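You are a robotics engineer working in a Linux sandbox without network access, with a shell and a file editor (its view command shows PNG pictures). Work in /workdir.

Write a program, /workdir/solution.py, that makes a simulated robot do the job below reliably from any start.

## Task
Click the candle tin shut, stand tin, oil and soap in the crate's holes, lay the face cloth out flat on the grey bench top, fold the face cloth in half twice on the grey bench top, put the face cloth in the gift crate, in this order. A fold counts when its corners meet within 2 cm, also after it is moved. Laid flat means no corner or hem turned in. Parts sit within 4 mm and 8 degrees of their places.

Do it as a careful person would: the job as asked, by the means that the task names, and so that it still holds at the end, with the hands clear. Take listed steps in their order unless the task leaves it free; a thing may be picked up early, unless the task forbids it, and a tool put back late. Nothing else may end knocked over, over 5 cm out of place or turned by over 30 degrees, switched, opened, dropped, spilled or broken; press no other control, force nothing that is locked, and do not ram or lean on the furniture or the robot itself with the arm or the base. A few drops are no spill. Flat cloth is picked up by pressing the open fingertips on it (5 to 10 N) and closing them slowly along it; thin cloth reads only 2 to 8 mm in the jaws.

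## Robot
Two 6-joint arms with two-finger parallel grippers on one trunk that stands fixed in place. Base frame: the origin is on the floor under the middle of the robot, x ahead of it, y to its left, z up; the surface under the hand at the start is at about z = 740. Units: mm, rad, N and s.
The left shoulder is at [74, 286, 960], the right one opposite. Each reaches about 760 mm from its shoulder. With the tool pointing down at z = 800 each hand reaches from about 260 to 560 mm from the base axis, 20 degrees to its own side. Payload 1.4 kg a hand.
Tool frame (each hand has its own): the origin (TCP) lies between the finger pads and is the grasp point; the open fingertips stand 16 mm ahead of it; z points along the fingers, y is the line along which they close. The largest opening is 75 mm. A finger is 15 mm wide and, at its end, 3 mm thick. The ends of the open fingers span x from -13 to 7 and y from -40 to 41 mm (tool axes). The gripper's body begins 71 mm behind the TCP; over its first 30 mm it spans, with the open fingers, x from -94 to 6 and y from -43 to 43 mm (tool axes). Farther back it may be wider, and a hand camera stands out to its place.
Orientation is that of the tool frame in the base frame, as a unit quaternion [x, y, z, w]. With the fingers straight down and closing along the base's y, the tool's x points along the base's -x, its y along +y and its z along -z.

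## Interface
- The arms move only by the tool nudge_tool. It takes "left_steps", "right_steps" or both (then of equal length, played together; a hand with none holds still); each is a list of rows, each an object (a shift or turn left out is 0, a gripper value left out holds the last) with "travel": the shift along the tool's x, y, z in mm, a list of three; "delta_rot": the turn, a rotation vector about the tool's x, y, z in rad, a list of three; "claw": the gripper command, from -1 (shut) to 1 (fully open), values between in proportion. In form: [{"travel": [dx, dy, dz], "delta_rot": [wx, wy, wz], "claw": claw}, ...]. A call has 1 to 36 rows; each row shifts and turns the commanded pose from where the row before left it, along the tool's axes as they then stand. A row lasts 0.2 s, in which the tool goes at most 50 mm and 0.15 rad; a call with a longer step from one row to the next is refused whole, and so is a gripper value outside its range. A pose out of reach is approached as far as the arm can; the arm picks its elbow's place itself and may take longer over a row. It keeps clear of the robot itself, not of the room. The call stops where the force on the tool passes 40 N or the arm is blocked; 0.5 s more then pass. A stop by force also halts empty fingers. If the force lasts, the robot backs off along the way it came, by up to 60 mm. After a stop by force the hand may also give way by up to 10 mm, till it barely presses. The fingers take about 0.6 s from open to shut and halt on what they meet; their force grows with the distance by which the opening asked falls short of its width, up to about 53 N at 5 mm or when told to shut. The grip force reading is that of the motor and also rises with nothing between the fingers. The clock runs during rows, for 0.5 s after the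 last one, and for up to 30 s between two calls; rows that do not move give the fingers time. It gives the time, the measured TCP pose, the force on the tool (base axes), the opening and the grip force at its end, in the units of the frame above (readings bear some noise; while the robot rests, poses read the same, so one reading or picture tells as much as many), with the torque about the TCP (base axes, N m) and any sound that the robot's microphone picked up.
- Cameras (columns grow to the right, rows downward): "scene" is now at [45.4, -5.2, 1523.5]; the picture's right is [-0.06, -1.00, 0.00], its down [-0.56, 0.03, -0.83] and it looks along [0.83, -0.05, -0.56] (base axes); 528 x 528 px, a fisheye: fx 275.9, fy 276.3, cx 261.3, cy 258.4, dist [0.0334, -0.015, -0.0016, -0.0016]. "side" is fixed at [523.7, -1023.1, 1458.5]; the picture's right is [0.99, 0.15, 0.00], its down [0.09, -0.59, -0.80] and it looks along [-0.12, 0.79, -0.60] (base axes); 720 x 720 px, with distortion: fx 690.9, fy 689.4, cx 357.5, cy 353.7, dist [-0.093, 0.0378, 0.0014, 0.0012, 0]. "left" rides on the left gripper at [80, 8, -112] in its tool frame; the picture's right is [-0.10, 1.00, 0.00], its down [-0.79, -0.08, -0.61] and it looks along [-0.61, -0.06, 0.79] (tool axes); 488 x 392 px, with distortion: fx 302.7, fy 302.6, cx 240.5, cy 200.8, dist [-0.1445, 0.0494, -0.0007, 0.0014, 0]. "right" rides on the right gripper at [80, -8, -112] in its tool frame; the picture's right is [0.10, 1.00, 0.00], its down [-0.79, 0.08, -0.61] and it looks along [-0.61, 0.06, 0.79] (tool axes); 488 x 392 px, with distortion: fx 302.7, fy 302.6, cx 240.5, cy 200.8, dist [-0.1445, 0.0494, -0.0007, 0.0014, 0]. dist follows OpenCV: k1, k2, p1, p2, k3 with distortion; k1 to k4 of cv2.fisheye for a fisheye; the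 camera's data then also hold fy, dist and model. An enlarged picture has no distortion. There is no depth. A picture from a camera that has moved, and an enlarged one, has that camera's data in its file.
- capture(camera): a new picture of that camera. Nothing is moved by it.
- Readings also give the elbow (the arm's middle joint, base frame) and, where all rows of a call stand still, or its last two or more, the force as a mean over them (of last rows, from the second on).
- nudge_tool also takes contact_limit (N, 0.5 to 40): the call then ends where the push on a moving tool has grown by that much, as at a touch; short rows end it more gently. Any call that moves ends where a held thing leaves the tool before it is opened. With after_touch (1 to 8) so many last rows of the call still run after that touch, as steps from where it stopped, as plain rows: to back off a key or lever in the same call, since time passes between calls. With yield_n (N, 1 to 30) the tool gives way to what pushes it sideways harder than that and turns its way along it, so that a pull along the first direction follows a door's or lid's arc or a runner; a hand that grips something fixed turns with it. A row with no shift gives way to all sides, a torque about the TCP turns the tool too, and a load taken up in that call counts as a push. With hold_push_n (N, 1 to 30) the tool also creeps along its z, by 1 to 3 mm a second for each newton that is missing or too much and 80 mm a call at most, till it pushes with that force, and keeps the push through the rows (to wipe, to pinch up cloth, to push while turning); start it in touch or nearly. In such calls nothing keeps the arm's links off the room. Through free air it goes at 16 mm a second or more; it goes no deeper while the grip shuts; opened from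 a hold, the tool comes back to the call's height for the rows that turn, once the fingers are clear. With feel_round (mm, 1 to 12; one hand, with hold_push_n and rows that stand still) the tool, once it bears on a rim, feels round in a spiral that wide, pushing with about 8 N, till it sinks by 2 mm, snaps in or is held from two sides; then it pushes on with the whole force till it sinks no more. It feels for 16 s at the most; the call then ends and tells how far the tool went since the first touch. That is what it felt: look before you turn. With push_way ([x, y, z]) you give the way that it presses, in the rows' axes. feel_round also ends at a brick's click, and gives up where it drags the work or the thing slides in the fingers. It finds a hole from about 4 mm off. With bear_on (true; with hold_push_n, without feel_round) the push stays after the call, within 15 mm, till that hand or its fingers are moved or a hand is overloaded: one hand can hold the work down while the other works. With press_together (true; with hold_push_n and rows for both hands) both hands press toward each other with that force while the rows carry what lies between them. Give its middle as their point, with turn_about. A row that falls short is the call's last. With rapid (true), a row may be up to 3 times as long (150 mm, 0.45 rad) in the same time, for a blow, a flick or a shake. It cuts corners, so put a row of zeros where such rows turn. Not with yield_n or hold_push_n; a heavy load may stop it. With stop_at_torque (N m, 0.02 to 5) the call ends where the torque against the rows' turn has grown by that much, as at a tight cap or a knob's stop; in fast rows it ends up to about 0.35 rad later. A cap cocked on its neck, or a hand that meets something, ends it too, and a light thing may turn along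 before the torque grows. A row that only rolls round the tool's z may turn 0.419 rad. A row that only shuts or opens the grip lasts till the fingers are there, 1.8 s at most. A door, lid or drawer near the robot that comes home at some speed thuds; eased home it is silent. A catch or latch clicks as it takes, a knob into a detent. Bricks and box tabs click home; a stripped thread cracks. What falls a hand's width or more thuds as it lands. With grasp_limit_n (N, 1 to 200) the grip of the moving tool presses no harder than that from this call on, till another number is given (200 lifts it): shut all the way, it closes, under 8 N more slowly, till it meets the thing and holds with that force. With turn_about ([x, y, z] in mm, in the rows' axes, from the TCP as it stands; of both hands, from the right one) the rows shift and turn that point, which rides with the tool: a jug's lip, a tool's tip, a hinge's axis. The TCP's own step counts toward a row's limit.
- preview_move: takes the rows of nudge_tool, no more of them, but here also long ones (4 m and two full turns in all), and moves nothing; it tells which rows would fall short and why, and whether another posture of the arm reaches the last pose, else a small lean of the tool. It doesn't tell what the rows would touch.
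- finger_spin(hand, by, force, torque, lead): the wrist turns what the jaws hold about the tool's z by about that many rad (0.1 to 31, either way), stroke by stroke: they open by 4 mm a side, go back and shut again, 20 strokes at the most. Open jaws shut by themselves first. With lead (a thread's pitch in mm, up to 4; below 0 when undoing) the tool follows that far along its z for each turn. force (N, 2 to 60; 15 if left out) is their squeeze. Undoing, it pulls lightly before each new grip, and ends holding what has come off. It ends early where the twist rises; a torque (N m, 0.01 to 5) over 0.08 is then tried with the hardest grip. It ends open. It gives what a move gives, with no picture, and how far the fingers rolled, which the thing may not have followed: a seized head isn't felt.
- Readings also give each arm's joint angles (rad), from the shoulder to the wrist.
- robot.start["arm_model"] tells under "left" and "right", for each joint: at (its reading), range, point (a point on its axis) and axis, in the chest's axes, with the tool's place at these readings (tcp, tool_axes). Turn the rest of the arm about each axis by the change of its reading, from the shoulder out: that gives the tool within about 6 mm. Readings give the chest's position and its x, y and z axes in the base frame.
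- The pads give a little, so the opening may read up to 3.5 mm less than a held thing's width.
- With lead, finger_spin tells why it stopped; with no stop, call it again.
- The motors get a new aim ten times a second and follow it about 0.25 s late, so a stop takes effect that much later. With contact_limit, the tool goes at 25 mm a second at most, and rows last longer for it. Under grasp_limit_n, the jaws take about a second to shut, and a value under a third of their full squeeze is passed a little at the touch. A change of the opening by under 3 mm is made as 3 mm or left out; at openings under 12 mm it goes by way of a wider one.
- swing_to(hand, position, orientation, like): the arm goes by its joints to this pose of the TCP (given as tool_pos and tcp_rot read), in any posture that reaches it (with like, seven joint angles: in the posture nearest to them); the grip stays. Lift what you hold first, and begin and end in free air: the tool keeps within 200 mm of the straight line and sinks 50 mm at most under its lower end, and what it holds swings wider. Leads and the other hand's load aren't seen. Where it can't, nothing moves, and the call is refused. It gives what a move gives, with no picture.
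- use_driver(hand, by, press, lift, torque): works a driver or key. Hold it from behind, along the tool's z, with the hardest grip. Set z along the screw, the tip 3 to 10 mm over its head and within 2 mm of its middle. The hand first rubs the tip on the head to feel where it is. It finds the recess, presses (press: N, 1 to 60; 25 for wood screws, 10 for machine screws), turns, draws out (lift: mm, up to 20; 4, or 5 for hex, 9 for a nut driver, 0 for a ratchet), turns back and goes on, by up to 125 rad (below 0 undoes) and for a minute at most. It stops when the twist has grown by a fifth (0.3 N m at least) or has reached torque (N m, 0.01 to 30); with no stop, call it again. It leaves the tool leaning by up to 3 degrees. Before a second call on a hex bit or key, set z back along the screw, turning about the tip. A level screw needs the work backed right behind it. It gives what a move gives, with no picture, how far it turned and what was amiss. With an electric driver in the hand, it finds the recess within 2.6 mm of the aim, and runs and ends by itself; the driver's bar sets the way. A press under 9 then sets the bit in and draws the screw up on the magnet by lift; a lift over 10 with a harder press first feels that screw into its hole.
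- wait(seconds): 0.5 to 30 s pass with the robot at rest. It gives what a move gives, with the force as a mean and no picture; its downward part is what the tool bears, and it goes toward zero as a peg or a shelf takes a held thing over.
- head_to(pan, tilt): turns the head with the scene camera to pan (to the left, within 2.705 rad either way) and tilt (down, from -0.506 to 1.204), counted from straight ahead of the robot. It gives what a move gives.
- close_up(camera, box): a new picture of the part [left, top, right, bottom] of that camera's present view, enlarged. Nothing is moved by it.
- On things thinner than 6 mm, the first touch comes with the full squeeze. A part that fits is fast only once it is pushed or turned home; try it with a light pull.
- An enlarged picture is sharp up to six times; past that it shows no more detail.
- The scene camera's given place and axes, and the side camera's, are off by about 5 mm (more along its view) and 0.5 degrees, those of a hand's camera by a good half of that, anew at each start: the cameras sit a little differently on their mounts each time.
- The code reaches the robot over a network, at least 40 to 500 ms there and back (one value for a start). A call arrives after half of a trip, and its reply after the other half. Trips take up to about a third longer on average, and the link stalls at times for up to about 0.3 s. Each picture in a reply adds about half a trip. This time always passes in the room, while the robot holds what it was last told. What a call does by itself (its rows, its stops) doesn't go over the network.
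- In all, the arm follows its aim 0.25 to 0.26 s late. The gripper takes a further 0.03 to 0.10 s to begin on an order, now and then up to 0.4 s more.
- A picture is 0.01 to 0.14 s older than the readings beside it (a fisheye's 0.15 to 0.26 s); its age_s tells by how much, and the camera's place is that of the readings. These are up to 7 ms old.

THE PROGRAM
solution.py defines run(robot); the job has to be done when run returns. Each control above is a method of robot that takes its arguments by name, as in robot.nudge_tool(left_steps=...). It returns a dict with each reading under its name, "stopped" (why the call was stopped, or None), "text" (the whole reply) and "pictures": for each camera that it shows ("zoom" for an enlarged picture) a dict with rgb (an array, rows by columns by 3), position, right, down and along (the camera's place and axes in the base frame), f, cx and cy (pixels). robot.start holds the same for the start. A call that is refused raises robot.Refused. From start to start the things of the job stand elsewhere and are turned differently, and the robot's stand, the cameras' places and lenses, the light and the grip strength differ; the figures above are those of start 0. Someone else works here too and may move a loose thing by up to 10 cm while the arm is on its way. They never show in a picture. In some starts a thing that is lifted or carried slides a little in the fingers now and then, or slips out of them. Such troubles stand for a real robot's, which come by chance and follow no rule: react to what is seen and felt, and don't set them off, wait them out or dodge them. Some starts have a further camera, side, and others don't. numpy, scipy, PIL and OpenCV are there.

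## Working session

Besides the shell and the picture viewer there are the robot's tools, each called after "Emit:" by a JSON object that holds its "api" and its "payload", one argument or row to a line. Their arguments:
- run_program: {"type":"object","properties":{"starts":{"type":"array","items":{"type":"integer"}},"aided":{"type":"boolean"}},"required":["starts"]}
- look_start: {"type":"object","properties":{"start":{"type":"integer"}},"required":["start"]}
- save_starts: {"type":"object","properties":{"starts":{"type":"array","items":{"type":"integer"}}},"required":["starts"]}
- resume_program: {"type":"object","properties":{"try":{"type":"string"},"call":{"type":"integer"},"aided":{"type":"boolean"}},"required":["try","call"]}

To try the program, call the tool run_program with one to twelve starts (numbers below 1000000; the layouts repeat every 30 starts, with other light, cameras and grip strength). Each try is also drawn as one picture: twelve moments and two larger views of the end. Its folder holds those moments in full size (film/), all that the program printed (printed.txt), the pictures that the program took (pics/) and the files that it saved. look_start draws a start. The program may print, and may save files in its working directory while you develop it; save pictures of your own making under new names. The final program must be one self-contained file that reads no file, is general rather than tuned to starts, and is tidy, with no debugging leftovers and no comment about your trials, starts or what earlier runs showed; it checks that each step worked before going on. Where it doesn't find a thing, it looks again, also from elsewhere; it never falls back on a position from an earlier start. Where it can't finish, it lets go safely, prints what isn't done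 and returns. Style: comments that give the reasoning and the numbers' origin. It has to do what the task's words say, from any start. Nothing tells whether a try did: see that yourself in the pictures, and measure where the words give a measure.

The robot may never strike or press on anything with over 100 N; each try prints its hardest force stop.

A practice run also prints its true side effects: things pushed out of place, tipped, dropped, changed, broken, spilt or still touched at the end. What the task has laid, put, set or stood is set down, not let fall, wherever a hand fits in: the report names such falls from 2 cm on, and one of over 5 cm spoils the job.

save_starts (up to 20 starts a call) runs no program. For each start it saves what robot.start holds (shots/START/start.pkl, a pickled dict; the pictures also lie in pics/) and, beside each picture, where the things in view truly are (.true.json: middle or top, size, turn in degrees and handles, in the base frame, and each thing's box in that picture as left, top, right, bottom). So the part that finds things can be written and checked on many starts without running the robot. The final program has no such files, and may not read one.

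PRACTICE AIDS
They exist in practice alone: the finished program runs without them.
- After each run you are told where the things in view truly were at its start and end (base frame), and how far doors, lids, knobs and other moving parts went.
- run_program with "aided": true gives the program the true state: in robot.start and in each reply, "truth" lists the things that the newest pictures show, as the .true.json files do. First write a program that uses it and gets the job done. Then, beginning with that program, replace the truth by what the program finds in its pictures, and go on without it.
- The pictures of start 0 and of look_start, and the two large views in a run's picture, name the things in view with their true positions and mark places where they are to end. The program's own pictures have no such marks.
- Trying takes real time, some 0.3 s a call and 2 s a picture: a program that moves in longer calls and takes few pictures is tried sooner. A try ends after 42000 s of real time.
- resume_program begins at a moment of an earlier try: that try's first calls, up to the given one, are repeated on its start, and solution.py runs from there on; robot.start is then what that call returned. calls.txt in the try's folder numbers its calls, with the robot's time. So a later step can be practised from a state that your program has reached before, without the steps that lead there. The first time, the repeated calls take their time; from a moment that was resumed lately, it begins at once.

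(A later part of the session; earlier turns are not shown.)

```bash
cd /workdir && cat src/80_job.py && cat src/70_folding.py
```

```text
# ------------------------------------------------------------------ the job

def loose_things(rig):
    return [OIL, SOAP] + ([TIN] if rig.lid_on else [OPEN_TIN, LID])


def cloth_is_near(rig):
    return distance(cloth_points(rig), rig.things()).min() < 200


def clear_cloth(rig):
    """Carries the cloth away from the crate and the small things, lifting it straight up from them."""
    outline = look_at_cloth(rig)
    try:
        home = apply(flat_sites(rig)[0][0], (135, 0, 0))[:2]
    except Trouble:
        home = apply(rig.bench, (0, 250, 0))[:2]
    corners = sorted(outline.corners, key=lambda c: rig.chance.normal(0, 0.3) - c.merit)[:5]
    for clearance, corner in product((80, 45, 22), corners):
        carry = plan_corner_lay(rig, corner, home, 0.0, clearance)
        if carry:
            log_carry(carry)  #D
            return carry.run().let_go(APART)
    raise Trouble("the cloth cannot be moved out of the way")


def cover_tin(rig):
    """Puts the lid on the tin; or first brings the one that is the harder to reach nearer."""
    places = {LID: rig.places[LID], OPEN_TIN: shifted(rig.places[OPEN_TIN], UP * LID_SEAT)}
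    plan = plan_transfer(rig, LID, [places[OPEN_TIN]], most_tilt=0.45)
    if plan and plan.cost < 0.75:
        return carry_to(rig, LID, plan, put_lid_on)
    aloft = {thing: shifted(T, UP * 80) for thing, T in places.items()}
    plans = {LID: plan_transfer(rig, LID, [aloft[LID]]),
             OPEN_TIN: plan_transfer(rig, LID, [places[OPEN_TIN]], start=aloft[OPEN_TIN])}
    easy, hard = sorted(places, key=lambda thing: plans[thing].cost if plans[thing] else np.inf)
    move_thing(rig, hard, at_height([350, np.clip(places[easy][1, 3], -300, 300)], 0))


def stand_in_hole(rig, thing):
    """Puts a thing in its hole; or first nearer to the hand that reaches the hole; or slides the
    crate so that its holes come within reach. Tilted by more than 31 degrees, a hand's camera is
    too low to see a hole well."""
    seat = seat_of(rig, thing)
    side = min((1, -1), key=lambda side: norm(seat[:3, 3] - arm_base(side)))
    handy = arm_base(side) + 330 * unit(seat[:3, 3] - arm_base(side))
    start = standing(handy, bearing(handy - arm_base(side)), TABLE + 100)
    holes = [HOLES[other.name] for other in (TIN, OIL, SOAP) if not is_seated(rig, other)]
    for tilt in (0.55, 0.65, 1.0):
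        plan, fresh = [plan_transfer(rig, thing, [seat], start=T, most_tilt=tilt) for T in (None, start)]
        if plan and (not fresh or plan.cost < fresh.cost + 0.6):
            return carry_to(rig, thing, plan, insert)
        if fresh:
            return move_thing(rig, thing, handy)
        goals = nearby_crates(rig)
        costs = beyond_reach(goals, holes, 560) / 25 + np.minimum(room_costs(rig, goals), 5) / 2
        if beyond_reach(rig.places[CRATE], holes, 560) > 20 and plan_drag(rig, goals, costs):
            return slide_crate(rig, goals, costs)
    raise NoWay(f"no hand can stand the {thing.name} in its hole")


def fill_crate(rig):
    """Shuts the tin and stands the three things in their holes. Each round looks afresh and does
    the next thing that is needed, so whatever went wrong or was moved is simply done again. Where
    that leads nowhere, the cloth is taken to be in the way."""
    failures = 0
    for _ in range(30):
        blocked = isinstance(rig.trouble, NoWay) or failures % 3 == 2
        with rig.attempt():
            missing = look_round(rig, loose_things(rig))
            todo = [thing for thing in (TIN, OIL, SOAP) if not is_seated(rig, thing)]
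            if not todo:
                return
            if missing or blocked and cloth_is_near(rig):
                clear_cloth(rig)
            elif not rig.lid_on:
                cover_tin(rig)
            elif not rig.tin_shut:
                press_lid(rig)
            else:
                stand_in_hole(rig, todo[0])
        failures = failures + 1 if rig.trouble else 0
        budget()  #D
    raise rig.trouble or Trouble("the things are not all in their holes")


def room_costs(rig, crates):
    """For each pose of the crate, what it costs to fold the cloth beside it and to reach its bay."""
    sites, costs = flat_sites(rig, but=rig.places)
    spots = apply(sites[::4], np.vstack([HEMS[::2], at_height([(325, -150), (325, 0), (325, 150)], 10)]))
    gaps = [(abs(apply(inv(crates), points)[..., :2]) - (CRATE.X, CRATE.Y)).max(-1).min(-1) for points in spots]
    folding = np.where(np.less(gaps, 35), np.inf, costs[::4, None] + np.maximum(np.subtract(70, gaps), 0) / 30).min(0)
    return folding + beyond_reach(crates, [BAY], 570) / 25


def make_room(rig):
    """Slides the crate if it stands where the cloth has to be folded, or its bay is out of reach."""
    for _ in range(5):
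        blocked = isinstance(rig.trouble, NoWay)
        with rig.attempt():
            look_round(rig, [])
            goals = np.concatenate([rig.places[CRATE][None], nearby_crates(rig)])
            costs = room_costs(rig, goals)
            log("room", costs[0], costs.min())  #D
            if costs[0] < costs.min() + 2.5:
                return
            if blocked:
                clear_cloth(rig)
            else:
                slide_crate(rig, goals, np.where(costs < min(costs[0] - 1.5, costs.min() + 2), costs, np.inf))


def pack_cloth(rig):
    """Lays the cloth flat, folds it twice and puts it in the crate. If its corners are not seen to
    meet, all that is done again; each time a little less certainty is asked for."""
    for wanted in (0.8, 0.8, 0.7, 0.7, 0.6, 0.6, 0.5, 0.4):
        with rig.attempt():
            make_room(rig)
            stack = fold_again(rig, fold_once(rig, lay_flat(rig)))
            stack = check_fold(rig, stack, (0, 0, 1, 1), wanted)
            look_round(rig, [])
            check_fold(rig, stow(rig, stack, bay_sites(rig)), (1, 1, 1, 1), wanted)
            return
    raise rig.trouble


def run(robot):
    rig = Rig(robot)
    steps = [(survey, "finding the bench and the crate"),
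             (fill_crate, "shutting the tin and standing tin, oil and soap in the crate"),
             (pack_cloth, "laying the cloth flat, folding it twice and putting it in the crate")]
    for k, (step, _) in enumerate(steps):
        with rig.attempt():
            step(rig)
        if rig.trouble:
            print(f"Stopped, as {rig.trouble}. Not done:", "; ".join(words for _, words in steps[k:]))
            break
    if rig.crate_home is not None:
        with rig.attempt():
            restore_crate(rig)
        if rig.trouble:
            print("Not done: sliding the crate back to its place")
    with rig.attempt():
        rig.travel({arm: arm.rest for arm in rig.arms}, WIDE_OPEN)


# -------------------------------------------------------- folding the cloth
MEET = 20.0                         # how near the corners have to be, from the task

# The cloth folded twice: its corners from the bottom layer up, how far each may be off, the two
# directions that point out of it there (away from the second fold and from the first), and what it lies on.
Stack = namedtuple("Stack", "corners doubt axes floor")


def tilted_along(line):
    """Grips whose jaws close along a line, at several tilts; the carry keeps the one it begins with."""
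    return [(tool(line + way, tilt), 0.4 * abs(tilt)) for way in (QUARTER, -QUARTER) for tilt in (0, 0.25, 0.5, 0.7)]


def edge_frame(left, right):
    return standing((left + right) / 2, bearing(left - right) - QUARTER)


def near_first(rig, outline):
    """The four corners, anticlockwise from the left end of the hem that is the easiest to fold over."""
    orders = [np.roll(outline.rim[outline.quad], -k, 0) for k in range(4)]
    yaws = np.array([yaw_of(edge_frame(a, b)) for a, b, _, _ in orders])
    return orders[np.argmin(np.minimum(folding_costs(rig, standing(outline.centre, yaws)), 9) + 0.1 * abs(yaws))]


def plan_first_fold(rig, corners, drag, aside):
    """Draws the cloth so far towards the robot, then lifts its near hem over to the far one, in an
    arc so low that it drags no more. Held 60 mm high, the hem reaches 22 mm less far."""
    a, b, c, d = corners
    half = norm(a - b) / 2 - 16
    pinches = [Pinch((0, y * half), (0, y * (half - 2)), tilted_along(0), 36.0) for y in (1, -1)]
    lift = [(0, 30), (min(22 - drag, 0), 60)] if drag else [(22, 30)]
    lift += [(62 - drag, 75), (110 - drag, 90)]
    return plan_carry(rig, edge_frame(a, b) @ pose([INSET, 0, 0]), pinches, lift,
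                      (edge_frame(d, c) @ pose([-60 - drag, aside, 0]))[None], np.zeros(1), [(-62, 74), (-22, 43), (0, 18)])


def fold_once(rig, outline, aside=-8.5):
    """Both hands carry the near hem over to the far one. The pinch drags the cloth by a varying
    amount, so each hand looks at its far corner just before the layers touch; after that they
    cling together. Gives the four corners: right below, right above, left above, left below."""
    a, b, c, d = corners = near_first(rig, outline)
    axes = ahead, left = edge_frame(d, c)[:2, :2].T
    # The second fold needs the strip's middle within about 450 mm, and all of it on the bench.
    room = min((apply(inv(rig.bench), at_height([a + d, b + c], 0) / 2)[:, 0].min() + BENCH[0] - 30)
               / (ahead @ rig.bench[:2, 0]), (c + d)[0] / 2 - 75 - 450)
    drags = [drag for drag in np.arange(min(room, 130), 25, -25)] + [0]
    carry, drag = next(((carry, drag) for drag in drags for carry in [plan_first_fold(rig, corners, drag, aside)] if carry),
                       (None, 0))
    if carry is None:
        raise Trouble("the hands cannot fold the cloth where it lies")
    log("drag", drag)  #D
    below = {arm: corner - (11 + drag) * ahead for arm, corner in zip(rig.arms, (d, c))}

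    def aim():
        misses = []
        for arm in rig.arms:
            view = rig.hand_view(arm)
            below[arm] = lying_corner(view, below[arm], ahead, arm.side * left)
            save_view(rig, view, "f1_hand", corner=below[arm], u=ahead, w=arm.side * left)  #D
            # The unrolled corner comes to lie 38 mm ahead of the fingertips.
            misses.append(axes @ (below[arm] - fingertips(carry.tracks[arm][-1])[:2]) - (38, -aside))
        misses = np.array(misses)
        misses[:, 1] = misses[:, 1].mean()      # the hem does not stretch
        log("aim", misses.ravel())  #D
        return dict(zip(rig.arms, misses @ axes))

    watch(rig, carry, "f1", edge_frame(d, c) @ pose([-drag, 0, 0]), (a, b, c, d))  #D
    carry.run(aim).let_go(UNROLL)
    pairs = []
    for arm, view in zip(rig.arms, look_down(rig, {arm: at_height(xy, TABLE + 12) for arm, xy in below.items()})):
        out = np.array([ahead, arm.side * left])
        envelope = lying_corner(view, below[arm], *out, 14)
        above = top_corner(view, envelope, *out, 14)
        # Where the lower layer does not stick out, it lies where it was seen before.
        hidden = out @ (envelope - above) < 3
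        pairs.append([above, envelope + (hidden * np.minimum(out @ (below[arm] - envelope), 0)) @ out])
        save_view(rig, view, "f1_down", corner=below[arm], u=out[0], w=out[1], found=pairs[-1], envelope=envelope)  #D
    log("pairs", ints(np.diff(pairs, axis=1)[:, 0] @ axes.T))  #D
    if norm(np.diff(pairs, axis=1)).max() > MEET + 1:
        raise Trouble("the corners of the first fold do not meet")
    return np.array(pairs[1][::-1] + pairs[0])


def plan_second_fold(rig, corners, inside=68.0):
    """Plans to carry the strip's left end over to the right one, and gives the Stack to be expected."""
    taken = corners[2:].mean(0)
    yaw = bearing(corners[:2].mean(0) - taken)
    axes = turn(2, yaw)[:2, :2].T
    inset = 18 + ((corners[2:] - taken) @ axes[0]).min()
    # The strip is dragged a little, and its unrolled end comes to lie 30 mm farther from the fingertips than it was.
    still = corners[:2] + (-12, 3) @ axes
    start, site = standing(taken, yaw) @ pose([inset, -inside, 0]), standing(still.mean(0), yaw) @ pose([-30 - inset, -inside, 0])
    span = norm((site - start)[:2, 3])
    carry = plan_carry(rig, start, [Pinch((0, 0), (0, 0), tilted_along(0), 48.0)],
                       [(0.1 * span, 30), (0.28 * span, 0.29 * span), (0.5 * span, 0.4 * span)], site[None], np.zeros(1),
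                       [(-0.28 * span, 0.29 * span + 15), (-0.1 * span, 55), (0, 30)])
    if carry is None:
        raise NoWay("no hand can fold the cloth again where it lies")
    # The inner layer has the shorter way round the fold, and comes out 20 mm longer.
    inner = (axes @ (corners[2] - corners[3]) * (-1, 1) + (20, 0)) @ axes
    return carry, Stack(np.vstack([still, still.mean(0) + inner / 2, still.mean(0) - inner / 2]), (4, 4, 4, 2), axes, TABLE)


def fold_again(rig, corners):
    carry, stack = plan_second_fold(rig, corners)
    watch(rig, carry, "f2", standing(corners[0], yaw_of(carry.start)))  #D
    carry.run().let_go((12, 0, 4), 44.0)
    return stack


def sight_stack(rig, stack):
    """Where the folded cloth's top corner is, and the corner of all its layers together."""
    outline, out = look_at_cloth(rig, 4, stack.floor), stack.axes.sum(0)
    extent = np.ptp(outline.rim @ stack.axes.T, axis=0)
    log("extent", extent, outline.area / CLOTH ** 2)  #D
    trace(rig, "after")  #D
    if abs(extent - CLOTH / 2).max() > 45:
        raise Trouble("the cloth does not lie folded in four")
    guess, height = outline.rim[np.argmax(outline.rim @ out)], stack.floor - TABLE + 3.5 * LAYER
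    point = at_height(guess - 8 * out, stack.floor + 15)
    # The right hand has measured the lower corners, so it sees best how the upper ones lie to them.
    arm = min(rig.arms, key=lambda arm: overhead(rig, arm, point, rig.other(arm).rest)[1] + 15 * arm.side)
    view, = look_down(rig, {arm: point})
    rim = Outline(view, 4, stack.floor).rim
    envelope = lying_corner(view, rim[np.argmax(rim @ out - 0.5 * np.maximum(norm(rim - guess) - 30, 0))], *stack.axes, height)
    top = top_corner(view, envelope, *stack.axes, height)
    save_view(rig, view, "q_down", envelope=envelope, top=top, u=stack.axes[0], w=stack.axes[1], stack=tuple(stack), idx=DEBUG.get("idx"), arm=arm.name, extent=extent, guess=guess)  #D
    return top, envelope


def judge(stack, envelope):
    """Of the ways in which the corners may lie, those that fill the envelope: gives the Stack that
    they make on average, and the share of them in which all four corners meet."""
    doubt = np.array(stack.doubt)[:, None]
    ways = stack.corners @ stack.axes.T + doubt * np.random.default_rng(6).normal(size=(40000, 4, 2))
    misfit = norm(ways.max(1) - stack.axes @ envelope + 2) / 2.5
    weights = np.exp(-misfit ** 2 / 2) + 1e-9
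    meet = norm(ways[:, :, None] - ways[:, None]).max((1, 2)) < MEET
    corners = np.average(ways, 0, weights) @ stack.axes
    return stack._replace(corners=corners), weights @ meet / (weights.sum() + 2)


def check_fold(rig, stack, moved, wanted):
    """Looks at the folded cloth, whose `moved` layers go by where its top one is seen. Gives it as
    seen, if the chance that its corners meet is as high as wanted."""
    top, envelope = sight_stack(rig, stack)
    stack, chance = judge(stack._replace(corners=stack.corners + np.outer(moved, top - stack.corners[3])), envelope)
    log("CHANCE", chance, ints((stack.corners - top) @ stack.axes.T), "env", ints(stack.axes @ (envelope - top)))  #D
    if chance < wanted:
        raise Trouble("the folded cloth's corners do not meet")
    return stack


def bay_sites(rig):
    return rig.places[CRATE] @ pose(BAY, turn(2, np.arange(4) * QUARTER))


def plan_stow(rig, stack, sites, back=12.0):
    """One wide pinch takes all four layers, in a ridge along the second fold. They are laid down
    with their open end trailing, so that they are drawn straight and none is tucked under."""
    start = standing(stack.corners.mean(0) - (95, 66) @ stack.axes, bearing(stack.axes[0]), stack.floor + 12)
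    sites = sites @ pose([-26, 8, 0])
    lay = [(75, 180), (75, 100), (68, 75), (42, 50), (12, 32), (-12, 20)]
    lay = [(95, 180), (95, 100), (85, 75), (55, 50), (25, 32), (0, 20)] if back == 0 else lay  #D
    return plan_carry(rig, start, [Pinch((0, 0), (0, 0), tilted_along(0), WIDE_OPEN)], [(0, 40), (10, 175)],
                      sites, 0.05 * abs(wrap(yaw_of(sites) - yaw_of(start))), lay)


def stow(rig, stack, sites, back=12.0):
    """Puts the folded cloth on one of the sites, and gives the Stack to be expected there."""
    carry = plan_stow(rig, stack, sites, back)
    if carry is None:
        raise NoWay("no hand can carry the folded cloth to the crate")
    watch(rig, carry, "st", carry.start)  #D
    carry.run().press_open(back)
    moved = carry.site @ inv(carry.start)
    return Stack(apply(moved, at_height(stack.corners, 0))[:, :2], (5, 5, 5, 2), stack.axes @ moved[:2, :2].T, carry.site[2, 3])
```

```bash
cd /workdir && cat src/30_robot.py src/40_survey.py && cat dev/debug.py
```

```text
# --------------------------------------------------------------- the robot
ROW_TRAVEL, ROW_TURN, CALL_ROWS = 44.0, 0.135, 36       # a little under a row's limits
CLEARANCE = 22.0                                        # kept from everything on the way


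def slight(x):
    """The pose made of a small shift x[:3] and turn x[3:]."""
    return pose(x[..., :3], rotmat(x[..., 3:]))


def slightness(T):
    return np.concatenate([T[..., :3, 3], rotvec(T[..., :3, :3])], -1)


def between(A, B, n):
    """n poses in a straight line from A (left out) to B."""
    s = np.arange(1, n + 1)[:, None] / n
    return pose(A[:3, 3] + s * (B - A)[:3, 3], A[:3, :3] @ rotmat(s * rotvec(A[:3, :3].T @ B[:3, :3])))


def rows_needed(A, B, step):
    return np.maximum(norm((B - A)[..., :3, 3]) / step,
                      norm(rotvec(np.swapaxes(A[..., :3, :3], -1, -2) @ B[..., :3, :3])) / ROW_TURN)


def claw_for(opening):
    return float(np.clip(2 * opening / WIDE_OPEN - 1, -1, 1))


class Arm:
    """What an arm's motors read and where it truly is. The two differ by `errors`: an offset of
    each joint (6), a shift of the arm's foot (3) and a shift and turn of its camera (6)."""

    def __init__(self, name, side, start):
        self.name, self.side, self.errors = name, side, np.zeros(15)
        self.note(start)
        self.lens = start["pictures"][name]
        self.given_mount = inv(self.read) @ camera_pose(self.lens)
        self.held, self.grip = None, None       # a thing in the fingers, and its pose in the tool frame

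    def note(self, reply):
        self.read = pose(reply[self.name + "_tool_pos"], Rotation.from_quat(reply[self.name + "_tcp_rot"]).as_matrix())
        self.opening, self.force = reply[self.name + "_grip_width"], np.array(reply[self.name + "_force"])

    def true(self, read, errors):
        return shifted(forward(self.side, inverse(self.side, read) + errors[:6])[-1], errors[6:9])

    def joints(self, T):
        """The readings at which the TCP is truly at T."""
        return inverse(self.side, shifted(T, -self.errors[6:9])) - self.errors[:6]

    def at_joints(self, q):
        return shifted(forward(self.side, q + self.errors[:6])[-1], self.errors[6:9])

    @property
    def T(self):
        return self.true(self.read, self.errors)

    @property
    def mount(self):
        return self.given_mount @ slight(self.errors[9:])

    @property
    def rest(self):
        """Beside the robot, where the arm hides nothing from the head camera."""
        way = 1.4 * self.side
        return pose(arm_base(self.side) + at_height(200 * heading(way), 40), tool(way, 0.1))

    def slack(self, T):
        """How far (rad) the joints stay from their stops at T; below zero it is out of reach."""
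        q = self.joints(T)
        return np.minimum(q - JOINT_RANGE[:, 0], JOINT_RANGE[:, 1] - q).min(-1)

    def hand(self, opening=None):
        """Spheres that cover the hand and what it holds, in the tool frame."""
        spheres = hand_spheres(self.side, self.opening if opening is None else opening)
        return np.vstack([spheres, moved_spheres(self.grip, self.held.spheres())]) if self.held else spheres

    def links(self, T):
        return link_spheres(self.side, shifted(T, -self.errors[6:9])) + np.r_[self.errors[6:9], 0]

    def body(self, T, opening=None):
        return np.concatenate([self.links(T), moved_spheres(T, self.hand(opening))], -2)


class Rig:
    """The robot, and what it knows of the room: the bench, and the places of the things on it."""

    def __init__(self, robot):
        self.robot = robot
        self.arms = [Arm("left", 1, robot.start), Arm("right", -1, robot.start)]
        self.head_error, self.head_picture = np.zeros(6), None
        self.bench, self.places, self.cloth = None, {}, []
        self.lid_on, self.tin_shut, self.heard = False, False, ""
        self.crate_home = None                  # where the crate stood before it was slid
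        self.chance = np.random.default_rng(0)  # varies choices, so that a move that fails isn't just repeated
        self.trouble = None                     # what went wrong in the last attempt at something
        self.time, self.truth, self.start = 0.0, robot.start.get("truth"), robot.start  #D
        DEBUG["rig"] = self  #D

    def other(self, arm):
        return self.arms[arm is self.arms[0]]

    def note(self, reply):
        for arm in self.arms:
            arm.note(reply)
        self.heard += str(reply.get("heard", ""))
        self.time, self.reply, self.truth = reply["time_s"], reply, reply.get("truth")  #D
        return reply

    @contextmanager
    def attempt(self):
        """Notes whatever goes wrong within, so that the caller's loop can look again and go on."""
        try:
            yield
            self.trouble = None
        except Exception as trouble:
            self.trouble = trouble
            log("trouble", trouble if isinstance(trouble, Trouble) else traceback.format_exc())  #D

    # Pictures

    def picture(self, camera, box=None):
        if box is None:
            reply = self.robot.capture(camera=camera)
        else:
            reply = self.robot.close_up(camera=camera, box=[float(b) for b in box])
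        self.truth = reply.get("truth")  #D
        return reply["pictures"][camera if box is None else "zoom"]

    def head_view(self, picture):
        return View(picture, camera_pose(picture) @ slight(self.head_error), self.bench)

    def overview(self):
        self.head_picture = self.picture("scene")
        return self.head_view(self.head_picture)

    def close_view(self, point, half):
        """The head camera's enlarged picture of `half` mm all round a point."""
        return self.head_view(self.picture("scene", self.head_view(self.head_picture).box(point, half)))

    def hand_view(self, arm, box=None):
        picture = self.picture(arm.name, box)
        arm.read = camera_pose(picture) @ inv(arm.given_mount)
        return View(picture, arm.T @ arm.mount, self.bench, [apply(arm.T, h) for h in hand_hulls(arm.opening)])

    def hand_close_view(self, arm, point, half):
        """A hand camera's enlarged picture of `half` mm all round a point."""
        return self.hand_view(arm, View(arm.lens, arm.T @ arm.mount).box(point, half))

    # Room

    def furniture(self):
        x, y = BENCH
        return [solid(self.bench, (-x, x), (-y, y), (-60, 0)), self.wall()]

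    def wall(self):
        """It stands right behind the bench."""
        return solid(self.bench, (BENCH[0], 900), (-2000, 2000), (-700, 900))

    def things(self, but=()):
        return [s for thing, T in self.places.items() if thing not in but for s in thing.solids(T)]

    def room(self, arm, T, opening=None, beside=None, solids=None):
        """The least gap that an arm, with its TCP at T, keeps from the room (or the given solids),
        the robot's body and the other arm (whose TCP is at `beside`)."""
        body, other = arm.body(T, opening), self.other(arm)
        solids = self.furniture() + self.things() + self.cloth if solids is None else solids
        gaps = [gap(body, solids), gap(body[..., 4:, :], OWN_BODY), gap_between(body[..., :3, :], body[..., 12:, :]),
                apart(arm, T, other, other.T if beside is None else beside, opening)]
        return np.min(gaps, 0)

    # Motion

    def play(self, tracks, claws=None, **options):
        """Takes each hand through its true poses, one a row. Tells whether the robot stopped early."""
        steps = {}
        for arm, track in tracks.items():
            aims = np.concatenate([arm.read[None], forward(arm.side, arm.joints(np.asarray(track)))[-1]])
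            moves = inv(aims[:-1]) @ aims[1:]
            steps[arm.name + "_steps"] = rows = [
                {"travel": m[:3, 3].tolist(), "delta_rot": rotvec(m[:3, :3]).tolist()} for m in moves]
            for row, claw in zip(rows, [] if claws is None else claws):
                if claw is not None:
                    row["claw"] = float(claw)
        for first in range(0, len(rows), CALL_ROWS):
            reply = self.note(self.robot.nudge_tool(
                **{key: value[first:first + CALL_ROWS] for key, value in steps.items()}, **options))
            short = [key for key in reply if "out of reach" in key]
            if reply["stopped"] or short:
                log("   stop:", (reply["stopped"] or "")[:90], short, apart(self.arms[0], self.arms[0].T, self.arms[1], self.arms[1].T))  #D
                return True
        return False

    def move(self, goals, step=ROW_TRAVEL, opening=None, rest=0, **options):
        """Takes each hand in straight lines through its goal or list of goals, `step` mm a row,
        and lets it rest for so many rows. Tells whether the robot stopped early."""
        ways = {arm: np.concatenate([arm.T[None], np.reshape(goal, (-1, 4, 4))]) for arm, goal in goals.items()}
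        counts = np.ceil(np.max([rows_needed(w[:-1], w[1:], step) for w in ways.values()], 0) + 1e-6).astype(int)
        tracks = {arm: np.concatenate([between(A, B, n) for A, B, n in zip(w, w[1:], counts)] + [w[-1:]] * rest)
                  for arm, w in ways.items()}
        return self.play(tracks, [None if opening is None else claw_for(opening)], **options)

    def still(self, arms, claws, **options):
        """Rows that only work the fingers, or push."""
        rows = [{} if claw is None else {"claw": float(claw)} for claw in claws]
        return self.note(self.robot.nudge_tool(**{arm.name + "_steps": rows for arm in arms}, **options))

    def route(self, arm, start, goal, opening, beside):
        """Joint angles that lead to a goal, clear of everything; the shortest of straight, raised
        and random ways, or None. Near its ends a way may be as tight as they are."""
        ends = np.array([start, goal])
        low, high = JOINT_RANGE.T
        q0, q1 = arm.joints(ends)
        rng = np.random.default_rng(0)

        def raised(T, up):
            return np.clip(arm.joints(shifted(T, UP * up)), low + 0.05, high - 0.05)

        ways = [[q0, raised(start, a), raised(goal, b), q1] for a in (0, 40, 90, 150) for b in (0, 40, 90, 150)]
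        for _ in range(80):
            a, b = raised(start, rng.uniform(0, 90)), raised(goal, rng.uniform(0, 90))
            via = a + (b - a) * rng.uniform(0.2, 0.8) + rng.normal(0, 0.3, 6) - (0, 0.3, 0, 0, 0, 0)
            ways.append([q0, a, np.clip(via, low + 0.05, high - 0.05), b, q1])
        tight = np.minimum(self.room(arm, ends, opening, beside), CLEARANCE) - 2
        fallback, shortfall = None, CLEARANCE / 2
        for way in sorted(ways, key=lambda w: norm(np.diff(w, axis=0) * (3, 3, 2, 1, 1, 1)).sum()):
            fine = np.vstack([np.linspace(a, b, int(abs(b - a).max() / 0.02) + 2) for a, b in zip(way, way[1:])])
            T = arm.at_joints(fine[::2])
            wanted = (tight[:, None] + 0.3 * norm(T[:, :3, 3] - ends[:, None, :3, 3])).min(0)
            room = self.room(arm, T, opening, beside)
            short = (np.minimum(wanted, CLEARANCE) - room).max()
            if short <= 0:
                return fine
            if short < shortfall and room.min() >= min(tight.min(), CLEARANCE / 2):
                fallback, shortfall = fine, short
        return fallback

    def timed(self, arm, q, rows=0, step=ROW_TRAVEL):
        """One pose a row along joint angles, over at least so many rows."""
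        T = arm.at_joints(q)
        gone = np.r_[0, np.cumsum(rows_needed(T[:-1], T[1:], step) + 1e-9)]
        at = np.linspace(0, gone[-1], max(rows, int(gone[-1]) + 1) + 1)[1:]
        return arm.at_joints(np.stack([np.interp(at, gone, column) for column in q.T], -1))

    def together(self, goals, opening, step):
        """Tracks on which both hands go to their goals at once, or None."""
        ways = {arm: self.route(arm, arm.T, T, opening, self.other(arm).rest) for arm, T in goals.items()}
        if any(q is None for q in ways.values()):
            return None
        rows = max(len(self.timed(arm, q, 0, step)) for arm, q in ways.items())
        (a, A), (b, B) = tracks = [(arm, self.timed(arm, q, rows, step)) for arm, q in ways.items()]
        gaps = apart(a, np.r_[a.T[None], A], b, np.r_[b.T[None], B], opening)
        return [dict(tracks)] if gaps.min() > min(CLEARANCE, gaps[0] - 3, gaps[-1] - 3) else None

    def in_turn(self, legs, opening, step):
        """Tracks for a list of (arm, goal), one after the other, or None."""
        at, batches = {arm: arm.T for arm in self.arms}, []
        for arm, goal in legs:
            other = self.other(arm)
            if apart(arm, goal, other, at[other], opening) < 3:
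                return None
            q = self.route(arm, at[arm], goal, opening, at[other])
            if q is None:
                return None
            at[arm] = goal
            batches.append({arm: self.timed(arm, q, 0, step)})
        return batches

    def travel(self, goals, opening=None, step=ROW_TRAVEL):
        """Takes hands to their goals through free air: together where they keep apart, else in
        turn, and with a hand that is in the way sent to its rest first."""
        goals = {arm: T for arm, T in goals.items() if rows_needed(arm.T, T, step) > 0.3 or opening is not None}
        if not goals:
            return
        width = max([arm.opening for arm in goals] + [opening or 0])
        orders = [list(legs) for legs in permutations(goals.items())]
        orders += [[(self.other(legs[0][0]), self.other(legs[0][0]).rest)] + legs for legs in orders]
        batches = self.together(goals, width, step) if len(goals) == 2 else None
        for legs in orders:
            batches = batches or self.in_turn(legs, width, step)
        if not batches:
            raise Trouble("no clear way for the arms")
        for tracks in batches:
            if self.play(tracks, [claw_for(opening)] if opening is not None and set(tracks) <= set(goals) else None):
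                raise Trouble("an arm was stopped on its way")

    def park(self, *arms):
        self.travel({arm: arm.rest for arm in arms or self.arms})


def apart(a, A, b, B, opening=None):
    """The gap between two arms with their TCPs at A and B. Their links count as 25 mm thicker,
    since the robot itself halts arms that come near each other."""
    def body(arm, T, hand):
        return np.concatenate([arm.links(T) + (0, 0, 0, 12.5), moved_spheres(T, hand)], -2)

    shape = np.broadcast_shapes(A.shape, B.shape)
    A, B = (np.broadcast_to(T, shape).reshape(-1, 4, 4) for T in (A, B))
    rough = np.array([(-15, 0, -35, 95), (-50, 0, -100, 75), (65, 0, -118, 48)])
    gaps = gap_between(body(a, A, rough), body(b, B, rough))
    for i in np.nonzero(gaps < CLEARANCE)[0]:
        gaps[i] = gap_between(body(a, A[i], a.hand(opening)), body(b, B[i], b.hand(opening)))
    return gaps.reshape(shape[:-2])


# ------------------------------------------------- the room and calibration
HEAD_PAN, HEAD_TILT = -0.15, 1.0    # the fisheye then takes in all that the arms can reach
< truncated lines 311-360 >
...+ 0.5 * (min(behind, 3 * dark) - dark))
        rows, columns = np.nonzero(labels == found[0][2]) if found else (np.zeros(1), None)
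        if behind > dark + 25 and rows.min() > 8 and rows.max() == len(patch) - 1:
            top = rows <= rows.min() + 4
            if np.ptp(columns[top]) < 32:
                rays[k] = view.rays(grid[rows.min(), int(columns[top].mean())]) @ view.T[:3, :3]
    return rays


def viewpoints(rig, arm, count):
    """Hand poses, as unlike each other as may be, from which the crate shows above the fingers."""
    rng, crate, n = np.random.default_rng(1), rig.places[CRATE], 6000
    base = arm_base(arm.side)
    way = np.clip(bearing(crate[:3, 3] - base), -0.9, 0.9) + rng.uniform(-0.9, 0.9, n)
    tcp = at_height(base[:2] + rng.uniform(220, 600, (n, 1)) * heading(way), TABLE + rng.uniform(135, 380, n))
    T = pose(tcp, tool(bearing(crate[:3, 3] - tcp) + rng.uniform(-0.6, 0.6, n),
                       rng.uniform(-0.2, 0.8, n), rng.uniform(-0.4, 0.4, n)))
    corners = apply(inv(T @ arm.mount) @ crate, CRATE.hulls[0])
    across, down = corners[..., 0] / corners[..., 2], corners[..., 1] / corners[..., 2]
    shown = ((abs(across) < 0.75) & (down > -0.62) & (down < -0.12)).mean(1)
    T = T[(arm.slack(T) > 0.15) & (shown >= 0.75)]
    T = T[rig.room(arm, T) > 45]
    # Seen from low down, the crate's edges run together: keep the steeper half of the views.
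    steep = unit((T @ arm.mount)[:, :3, 3] - crate[:3, 3])[:, 2]
    T = T[np.argsort(-steep)[:len(T) // 2]]
    if len(T) < count:
        return []
    q, chosen = arm.joints(T) * (1.5, 1, 1, 1, 1, 1), [0]
    while len(chosen) < count:
        chosen.append(np.argmax(norm(q[:, None] - q[chosen]).min(1)))
    return sorted(T[chosen], key=lambda A: -arm.side * bearing(A[:3, 3] - base))


def sight_of(view, fit, play):
    """The crate's middle in the camera's frame, and the matrix that weighs a miss of it. To the
    fit's doubt (widened, as its points err alike) comes the play of the camera's own pose."""
    seen = inv(view.T) @ fit.T @ pose(CRATE.middle)
    shakes = slightness(inv(seen) @ slight(np.diag(play)) @ seen)
    return seen, np.linalg.cholesky(inv(20 * fit.covariance + shakes.T @ shakes)).T


def adjust(rig, head_sight, sights):
    """Finds the errors of both arms and of the head camera with which all sights of the crate
    agree. A hand's sight also holds the TCP as read and the fingertips' rays."""
    def misses(camera, seen, weight, crate):
        return (weight @ slightness(inv(camera @ seen) @ crate @ pose(CRATE.middle))[..., None]).ravel()

    def residuals(x):
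        crate = rig.places[CRATE] @ slight(np.r_[x[:2], 0, 0, 0, x[2] / 100])
        out = [misses(camera_pose(rig.head_picture) @ slight(x[3:9] * HEAD_SPREAD), *head_sight, crate)]
        for arm, errors in zip(rig.arms, x[9:].reshape(2, -1) * ARM_SPREAD):
            if sights[arm]:
                reads, rays, seen, weights = map(np.array, zip(*sights[arm]))
                mount = arm.given_mount @ slight(errors[9:])
                out.append(misses(arm.true(reads, errors) @ mount, seen, weights, crate))
                out.append(((unit(apply(inv(mount), FINGER_APEX)) - rays) / 0.004)[norm(rays) > 0].ravel())
        out = np.concatenate(out)
        return np.r_[out / (1 + (out / 4) ** 2) ** 0.25, x[3:]]       # a false sight counts for less

    x = np.r_[0, 0, 0, rig.head_error / HEAD_SPREAD, np.ravel([arm.errors / ARM_SPREAD for arm in rig.arms])]
    result = least_squares(residuals, x, method="lm", ftol=1e-5)
    x = result.x
    log("adjust: cost", result.cost, "of", len(result.fun))  #D
    DEBUG["fun"] = result.fun  #D
    rig.places[CRATE] = rig.places[CRATE] @ slight(np.r_[x[:2], 0, 0, 0, x[2] / 100])
    rig.head_error = x[3:9] * HEAD_SPREAD
    for arm, errors in zip(rig.arms, x[9:].reshape(2, -1) * ARM_SPREAD):
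        arm.errors = errors
    return 2 * result.cost / len(result.fun)


def turned_onto_crate(view, T, reach):
    """The crate's pose as an uncalibrated camera sees it. Most of what is off is the wrist's
    angle, so the shift in the picture is put down to a turn about the camera."""
    middle = apply(T, CRATE.middle)
    shift, _ = slide(view, wood_evidence(view, 80), CRATE.bodies(T), reach)
    swing = rotmat(np.cross(unit(middle - view.eye), view.rays(view.pixels(middle) + shift)))
    return pose(view.eye + swing @ (T[:3, 3] - view.eye), swing @ T[:3, :3])


def calibrate(rig):
    """The hands are truly some mm and degrees from where they read, so each looks at the crate
    from several poses, as the head camera does, and the errors are worked out from that."""
    fit, view = find_crate(rig, ANYHOW)
    head_sight, sights = sight_of(view, fit, ARM_PLAY / 5), {arm: [] for arm in rig.arms}
    rig.places[CRATE] = standing(fit.T[:2, 3], yaw_of(fit.T))
    misfit = adjust(rig, head_sight, sights)
    for arm in rig.arms:
        for goal in viewpoints(rig, arm, 5):
            rig.travel({arm: goal}, WIDE_OPEN)
            view = rig.hand_view(arm)
            rays = fingertip_rays(view, arm)
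            T = turned_onto_crate(view, rig.places[CRATE], 25 if sights[arm] else 70)
            view = rig.hand_view(arm, view.box(apply(T, CRATE.middle), 210))
            fit = fit_edges(view, CRATE, T, ANYHOW, rig.things(but=[CRATE]), wood_evidence(view, 80), 13)
            log("sight", arm.name, fmt(arm.T), "crate", fmt(fit.T), fit.share, norm(rays))  #D
            if fit.share > 0.55:
                sights[arm].append((arm.read, rays) + sight_of(view, fit, ARM_PLAY))
                misfit = adjust(rig, head_sight, sights)
        rig.park(arm)
    DEBUG["sights"] = (head_sight, [sights[a] for a in rig.arms], rig.head_picture, [a.given_mount for a in rig.arms])  #D
    before = rig.places[CRATE]
    track_crate(rig)        # someone may have moved it meanwhile
    if misfit > 3 or min(map(len, sights.values())) < 3 or norm((rig.places[CRATE] - before)[:3, 3]) > 3:
        raise Trouble("the hands' sights of the crate do not agree")


def survey(rig):
    for arm in rig.arms:
        T = arm.rest
        rig.note(rig.robot.swing_to(hand=arm.name, position=T[:3, 3].tolist(),
                                    orientation=Rotation.from_matrix(T[:3, :3]).as_quat().tolist(),
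                                    like=np.insert(arm.joints(T), 2, 0.0).tolist()))
    rig.note(rig.robot.head_to(pan=HEAD_PAN, tilt=HEAD_TILT))
    for _ in range(3):
        with rig.attempt():
            rig.note(rig.robot.wait(seconds=0.5))       # the fisheye's picture is up to 0.26 s old
            rig.bench = find_bench(rig.overview())
            calibrate(rig)
            rig.bench = find_bench(rig.overview())
            return
        rig.park()
    raise rig.trouble

# ---- development only
import os, pickle, time, traceback
np.set_printoptions(precision=1, suppress=True, linewidth=190)
DEBUG = {'n': 0, 'rig': None, 'show': True, 'dir': '.', 'ims': None}
def now():
    return DEBUG['rig'].time if DEBUG['rig'] is not None else 0.0
def log(*a):
    line = '%6.1f ' % now() + ' '.join('%.2f' % x if isinstance(x, (float, np.floating)) else str(x) for x in a)
    if DEBUG['rig'] is None: print(line)
    else: open('log.txt', 'a').write(line + '\n')
def save_image(im, name):
    DEBUG['n'] += 1
    if DEBUG['ims'] is not None: DEBUG['ims'].append(im); return
    os.makedirs(DEBUG['dir'] + '/dbg', exist_ok=True)
    cv2.imwrite('%s/dbg/%03d_%s.jpg' % (DEBUG['dir'], DEBUG['n'], name.replace(' ', '_')), im[..., ::-1], [cv2.IMWRITE_JPEG_QUALITY, 90])
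def show(view, points, name, note=''):
    if not DEBUG['show']: return
    im = view.rgb.astype(np.uint8).copy()
    for p in np.clip(view.pixels(points), -1e4, 1e4).reshape(-1, 2): cv2.circle(im, (int(p[0] * 8), int(p[1] * 8)), 5, (0, 255, 255), -1, cv2.LINE_AA, 3)
    cv2.putText(im, '%s %s t=%.0f' % (name, '%.2f' % note if isinstance(note, (float, np.floating)) else note, now()), (4, 14), 0, 0.45, (255, 255, 0), 1, cv2.LINE_AA)
    save_image(im, name)
def fmt(T):
    return '%s %s' % (T[:3, 3], np.degrees(tool_angles(T[:3, :3])) if T[2, 2] < 0.2 else np.degrees([yaw_of(T), lean_of(T)]))
def true_thing(T, name):
    for t in T or []:
        if t['name'].endswith(name) and 'centre' in t: return t
STATE = None
class Counted:
    def __init__(s, r): s._r = r; s.start = r.start; s.Refused = r.Refused; s.n = STATE['n'] if STATE else 0
    def __getattr__(s, k):
        f = getattr(s._r, k)
        def g(**kw):
            s.n += 1; return f(**kw)
        return g
def all_things(): return {t.name: t for t in (CRATE, LID, OPEN_TIN, TIN, OIL, SOAP)}
def checkpoint(rig, tag, **extra):
    """Call right after a call that gives readings."""
    if not hasattr(rig.robot, 'n'): return
    hp = dict(rig.head_picture); hp['rgb'] = np.zeros((1, 1, 3), np.uint8)
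    S = dict(n=rig.robot.n, arms=[dict(a.__dict__, held=a.held.name if a.held else None, lens=dict(a.lens, rgb=np.zeros((1, 1, 3), np.uint8))) for a in rig.arms], head_error=rig.head_error, bench=rig.bench,
             places={k.name: v for k, v in rig.places.items()}, cloth=rig.cloth, head_picture=hp, extra=extra, time=rig.time,
             more={k: v for k, v in rig.__dict__.items() if k in ('crate_home','tin_shut','lid_on','heard')})
    pickle.dump(S, open('state_%s.pkl' % tag, 'wb')); log('CHECKPOINT', tag, 'call', rig.robot.n)
def restore(robot):
    rig = Rig.__new__(Rig); rig.heard=''; rig.crate_home=None; rig.trouble=None; rig.chance=np.random.default_rng(0); S = STATE; rig.robot = robot; rig.arms = []
    for d in S['arms']:
        a = Arm.__new__(Arm); a.__dict__.update(d); a.lens = d.get('lens'); a.held = all_things().get(d['held']); rig.arms.append(a)
    for a in rig.arms:
        if a.lens: a.lens['rgb'] = np.zeros((392, 488, 3), np.uint8)
    rig.head_error, rig.bench, rig.cloth, rig.head_picture, rig.time = S['head_error'], S['bench'], S['cloth'], S['head_picture'], S['time']
    rig.head_picture['rgb'] = np.zeros((528, 528, 3), np.uint8); rig.__dict__.update(S.get('more', {}))
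    rig.places = {all_things()[k]: v for k, v in S['places'].items()}; rig.truth = None; rig.start = robot.start; DEBUG['rig'] = rig
    rig.__dict__.update(S['extra'].get('attrs', {}))
    return rig
SIDE_CAM = {}
def side_shot(rig, point, half, name='side'):
    if 'pic' not in SIDE_CAM: SIDE_CAM['pic'] = rig.picture('side')
    v = View(SIDE_CAM['pic'], camera_pose(SIDE_CAM['pic']))
    pic = rig.picture('side', v.box(np.asarray(point, float), half)); show(View(pic, camera_pose(pic)), np.zeros((0, 3)), 's_' + name)
def gauge(rig):
    if 'tc' not in DEBUG: DEBUG['tc'] = STATE['extra'].get('tc') if STATE else true_thing(rig.start.get('truth'), 'crate')
    tc = true_thing(rig.truth, 'crate') or DEBUG['tc']
    return rig.places[CRATE] @ inv(standing(tc['centre'], np.radians(tc['yaw']))) if tc else np.eye(4)
def true_corners(rig):
    t = true_thing(rig.truth, 'cloth')
    return apply(gauge(rig), t['own_corners']) if t else np.zeros((0, 3))
def ints(a): return np.round(a).astype(int).tolist()
def save_view(rig, v, name, **kw):
    save_image(v.rgb.astype(np.uint8), name)
    pickle.dump(dict(rgb=v.rgb.astype(np.uint8), focal=v.focal, centre=v.centre, radial=v.radial, tangential=v.tangential, T=v.T, bench=rig.bench, crate=rig.places[CRATE], C=true_corners(rig), arms=[a.T for a in rig.arms], openings=[a.opening for a in rig.arms], **kw), open('dbg/%03d_%s.pkl' % (DEBUG['n'], name), 'wb'))
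def watch(rig, carry, name, F, corners=None):
    log_carry(carry); C = true_corners(rig)
    if not len(C): return
    if corners is not None: DEBUG['idx'] = [int(np.argmin(norm(C[:, :2] - q))) for q in corners]
    ia, ib, ic, id_ = DEBUG['idx']; order = DEBUG['idx'] if name == 'f1' else [ic, ib, ia, id_] if DEBUG['side'] > 0 else [id_, ia, ib, ic]
    DEBUG['frame'] = (F, order, name, sorted(carry.holds, key=lambda a: -a.side), carry); trace(rig, 'before')
def trace(rig, tag):
    if 'frame' not in DEBUG or not len(true_corners(rig)): return
    F, order, name, arms, carry = DEBUG['frame']
    if name == 'st' and tag in ('hung', 'laid', 'after'): F = carry.site
    C = apply(inv(F), true_corners(rig)[order]); P = C[:, :2]
    log('  T', name, tag, [a.opening for a in arms], ints(C), [ints(apply(inv(F), fingertips(a.T))) for a in arms] if tag != 'after' else
        'RES L %s R %s' % (ints(C[0] - C[3]), ints(C[1] - C[2])) if name == 'f1' else 'RES %s SPREAD %.0f' % (ints(P[1:] - P[0]), norm(P[:, None] - P).max()))
    if name + ' ' + tag in DEBUG.get('hand', ()): save_view(rig, rig.hand_view(arms[0]), name + '_hand_' + tag, F=F, order=order)
    if name + ' ' + tag in DEBUG.get('head', ()): save_view(rig, rig.close_view(fingertips(arms[0].T), 150), name + '_head_' + tag, F=F, order=order)
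    if tag == 'after': del DEBUG['frame']
def draw_outline(o, size=390, C=(), note=''):
    half = max(norm(o.rim - o.centre).max() + 15, 130); cell = 2 * half / size
    im, grid = plan_view(o.view, o.view.rgb, o.centre, half, cell, TABLE + 3); im = np.ascontiguousarray(im[::-1, ::-1]).astype(np.uint8)
    P = lambda p: tuple(int(v) for v in (o.centre + half - np.asarray(p)[:2])[::-1] / cell)
    for p in o.rim[::2]: cv2.circle(im, P(p), 0, (0, 255, 255))
    for c in o.corners:
        if c.merit < -1.5: continue
        cv2.line(im, P(c.xy), P(c.xy + 20 * c.first), (0, 255, 0)); cv2.line(im, P(c.xy), P(c.xy + 20 * c.second), (0, 255, 0))
        q = np.clip(P(c.xy - 6 * (c.first + c.second)), (0, 10), size - 30); cv2.putText(im, '%.1f' % c.merit, tuple(map(int, q)), 0, .5, (255, 255, 255), 1, cv2.LINE_AA)
    for p in C: cv2.circle(im, P(p), 3, (0, 0, 255), -1)
    cv2.putText(im, note, (4, size - 6), 0, .55, (255, 255, 0), 1, cv2.LINE_AA)
    return im
def show_cloth(rig, o):
    C = true_corners(rig); t = true_thing(rig.truth, 'cloth') or {}
    log('CLOTH area %.2f' % (o.area / CLOTH ** 2), 'sides', o.sides.round(), 'true', t.get('lies_open'), norm(C - np.roll(C, -1, 0))[:4].round(), t.get('top_z'))
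    save_image(draw_outline(o, 390, C, 't=%.0f a=%.2f' % (now(), o.area / CLOTH ** 2)), 'cloth')
    v = o.view; pickle.dump(dict(rgb=v.rgb.astype(np.uint8), f=v.focal[0], cx=v.centre[0] + .5, cy=v.centre[1] + .5, T=v.T, bench=rig.bench, crate=rig.places[CRATE], C=C, truth=t), open('dbg/%03d_cloth.pkl' % DEBUG['n'], 'wb'))
def variant(tag):
    """A number of its own for each of several tries that run at once."""
    os.makedirs('/workdir/dev/locks', exist_ok=True)
    for k in range(1000):
        try: os.mkdir('/workdir/dev/locks/%s_%d' % (tag, k)); return k
        except FileExistsError: pass
WALL0 = time.time()
def wall(): return time.time() - WALL0
class Timeout(BaseException): pass
def budget():
    if wall() > DEBUG.get('wall', 1e9): raise Timeout()
def log_carry(c):
    log('carry', [(a.name, np.degrees(tool_angles(h.R))[:2].round().tolist()) for a, h in c.holds.items()], fmt(c.start), '->', fmt(c.site), c.cost, 'rows', len(c.frames))
```

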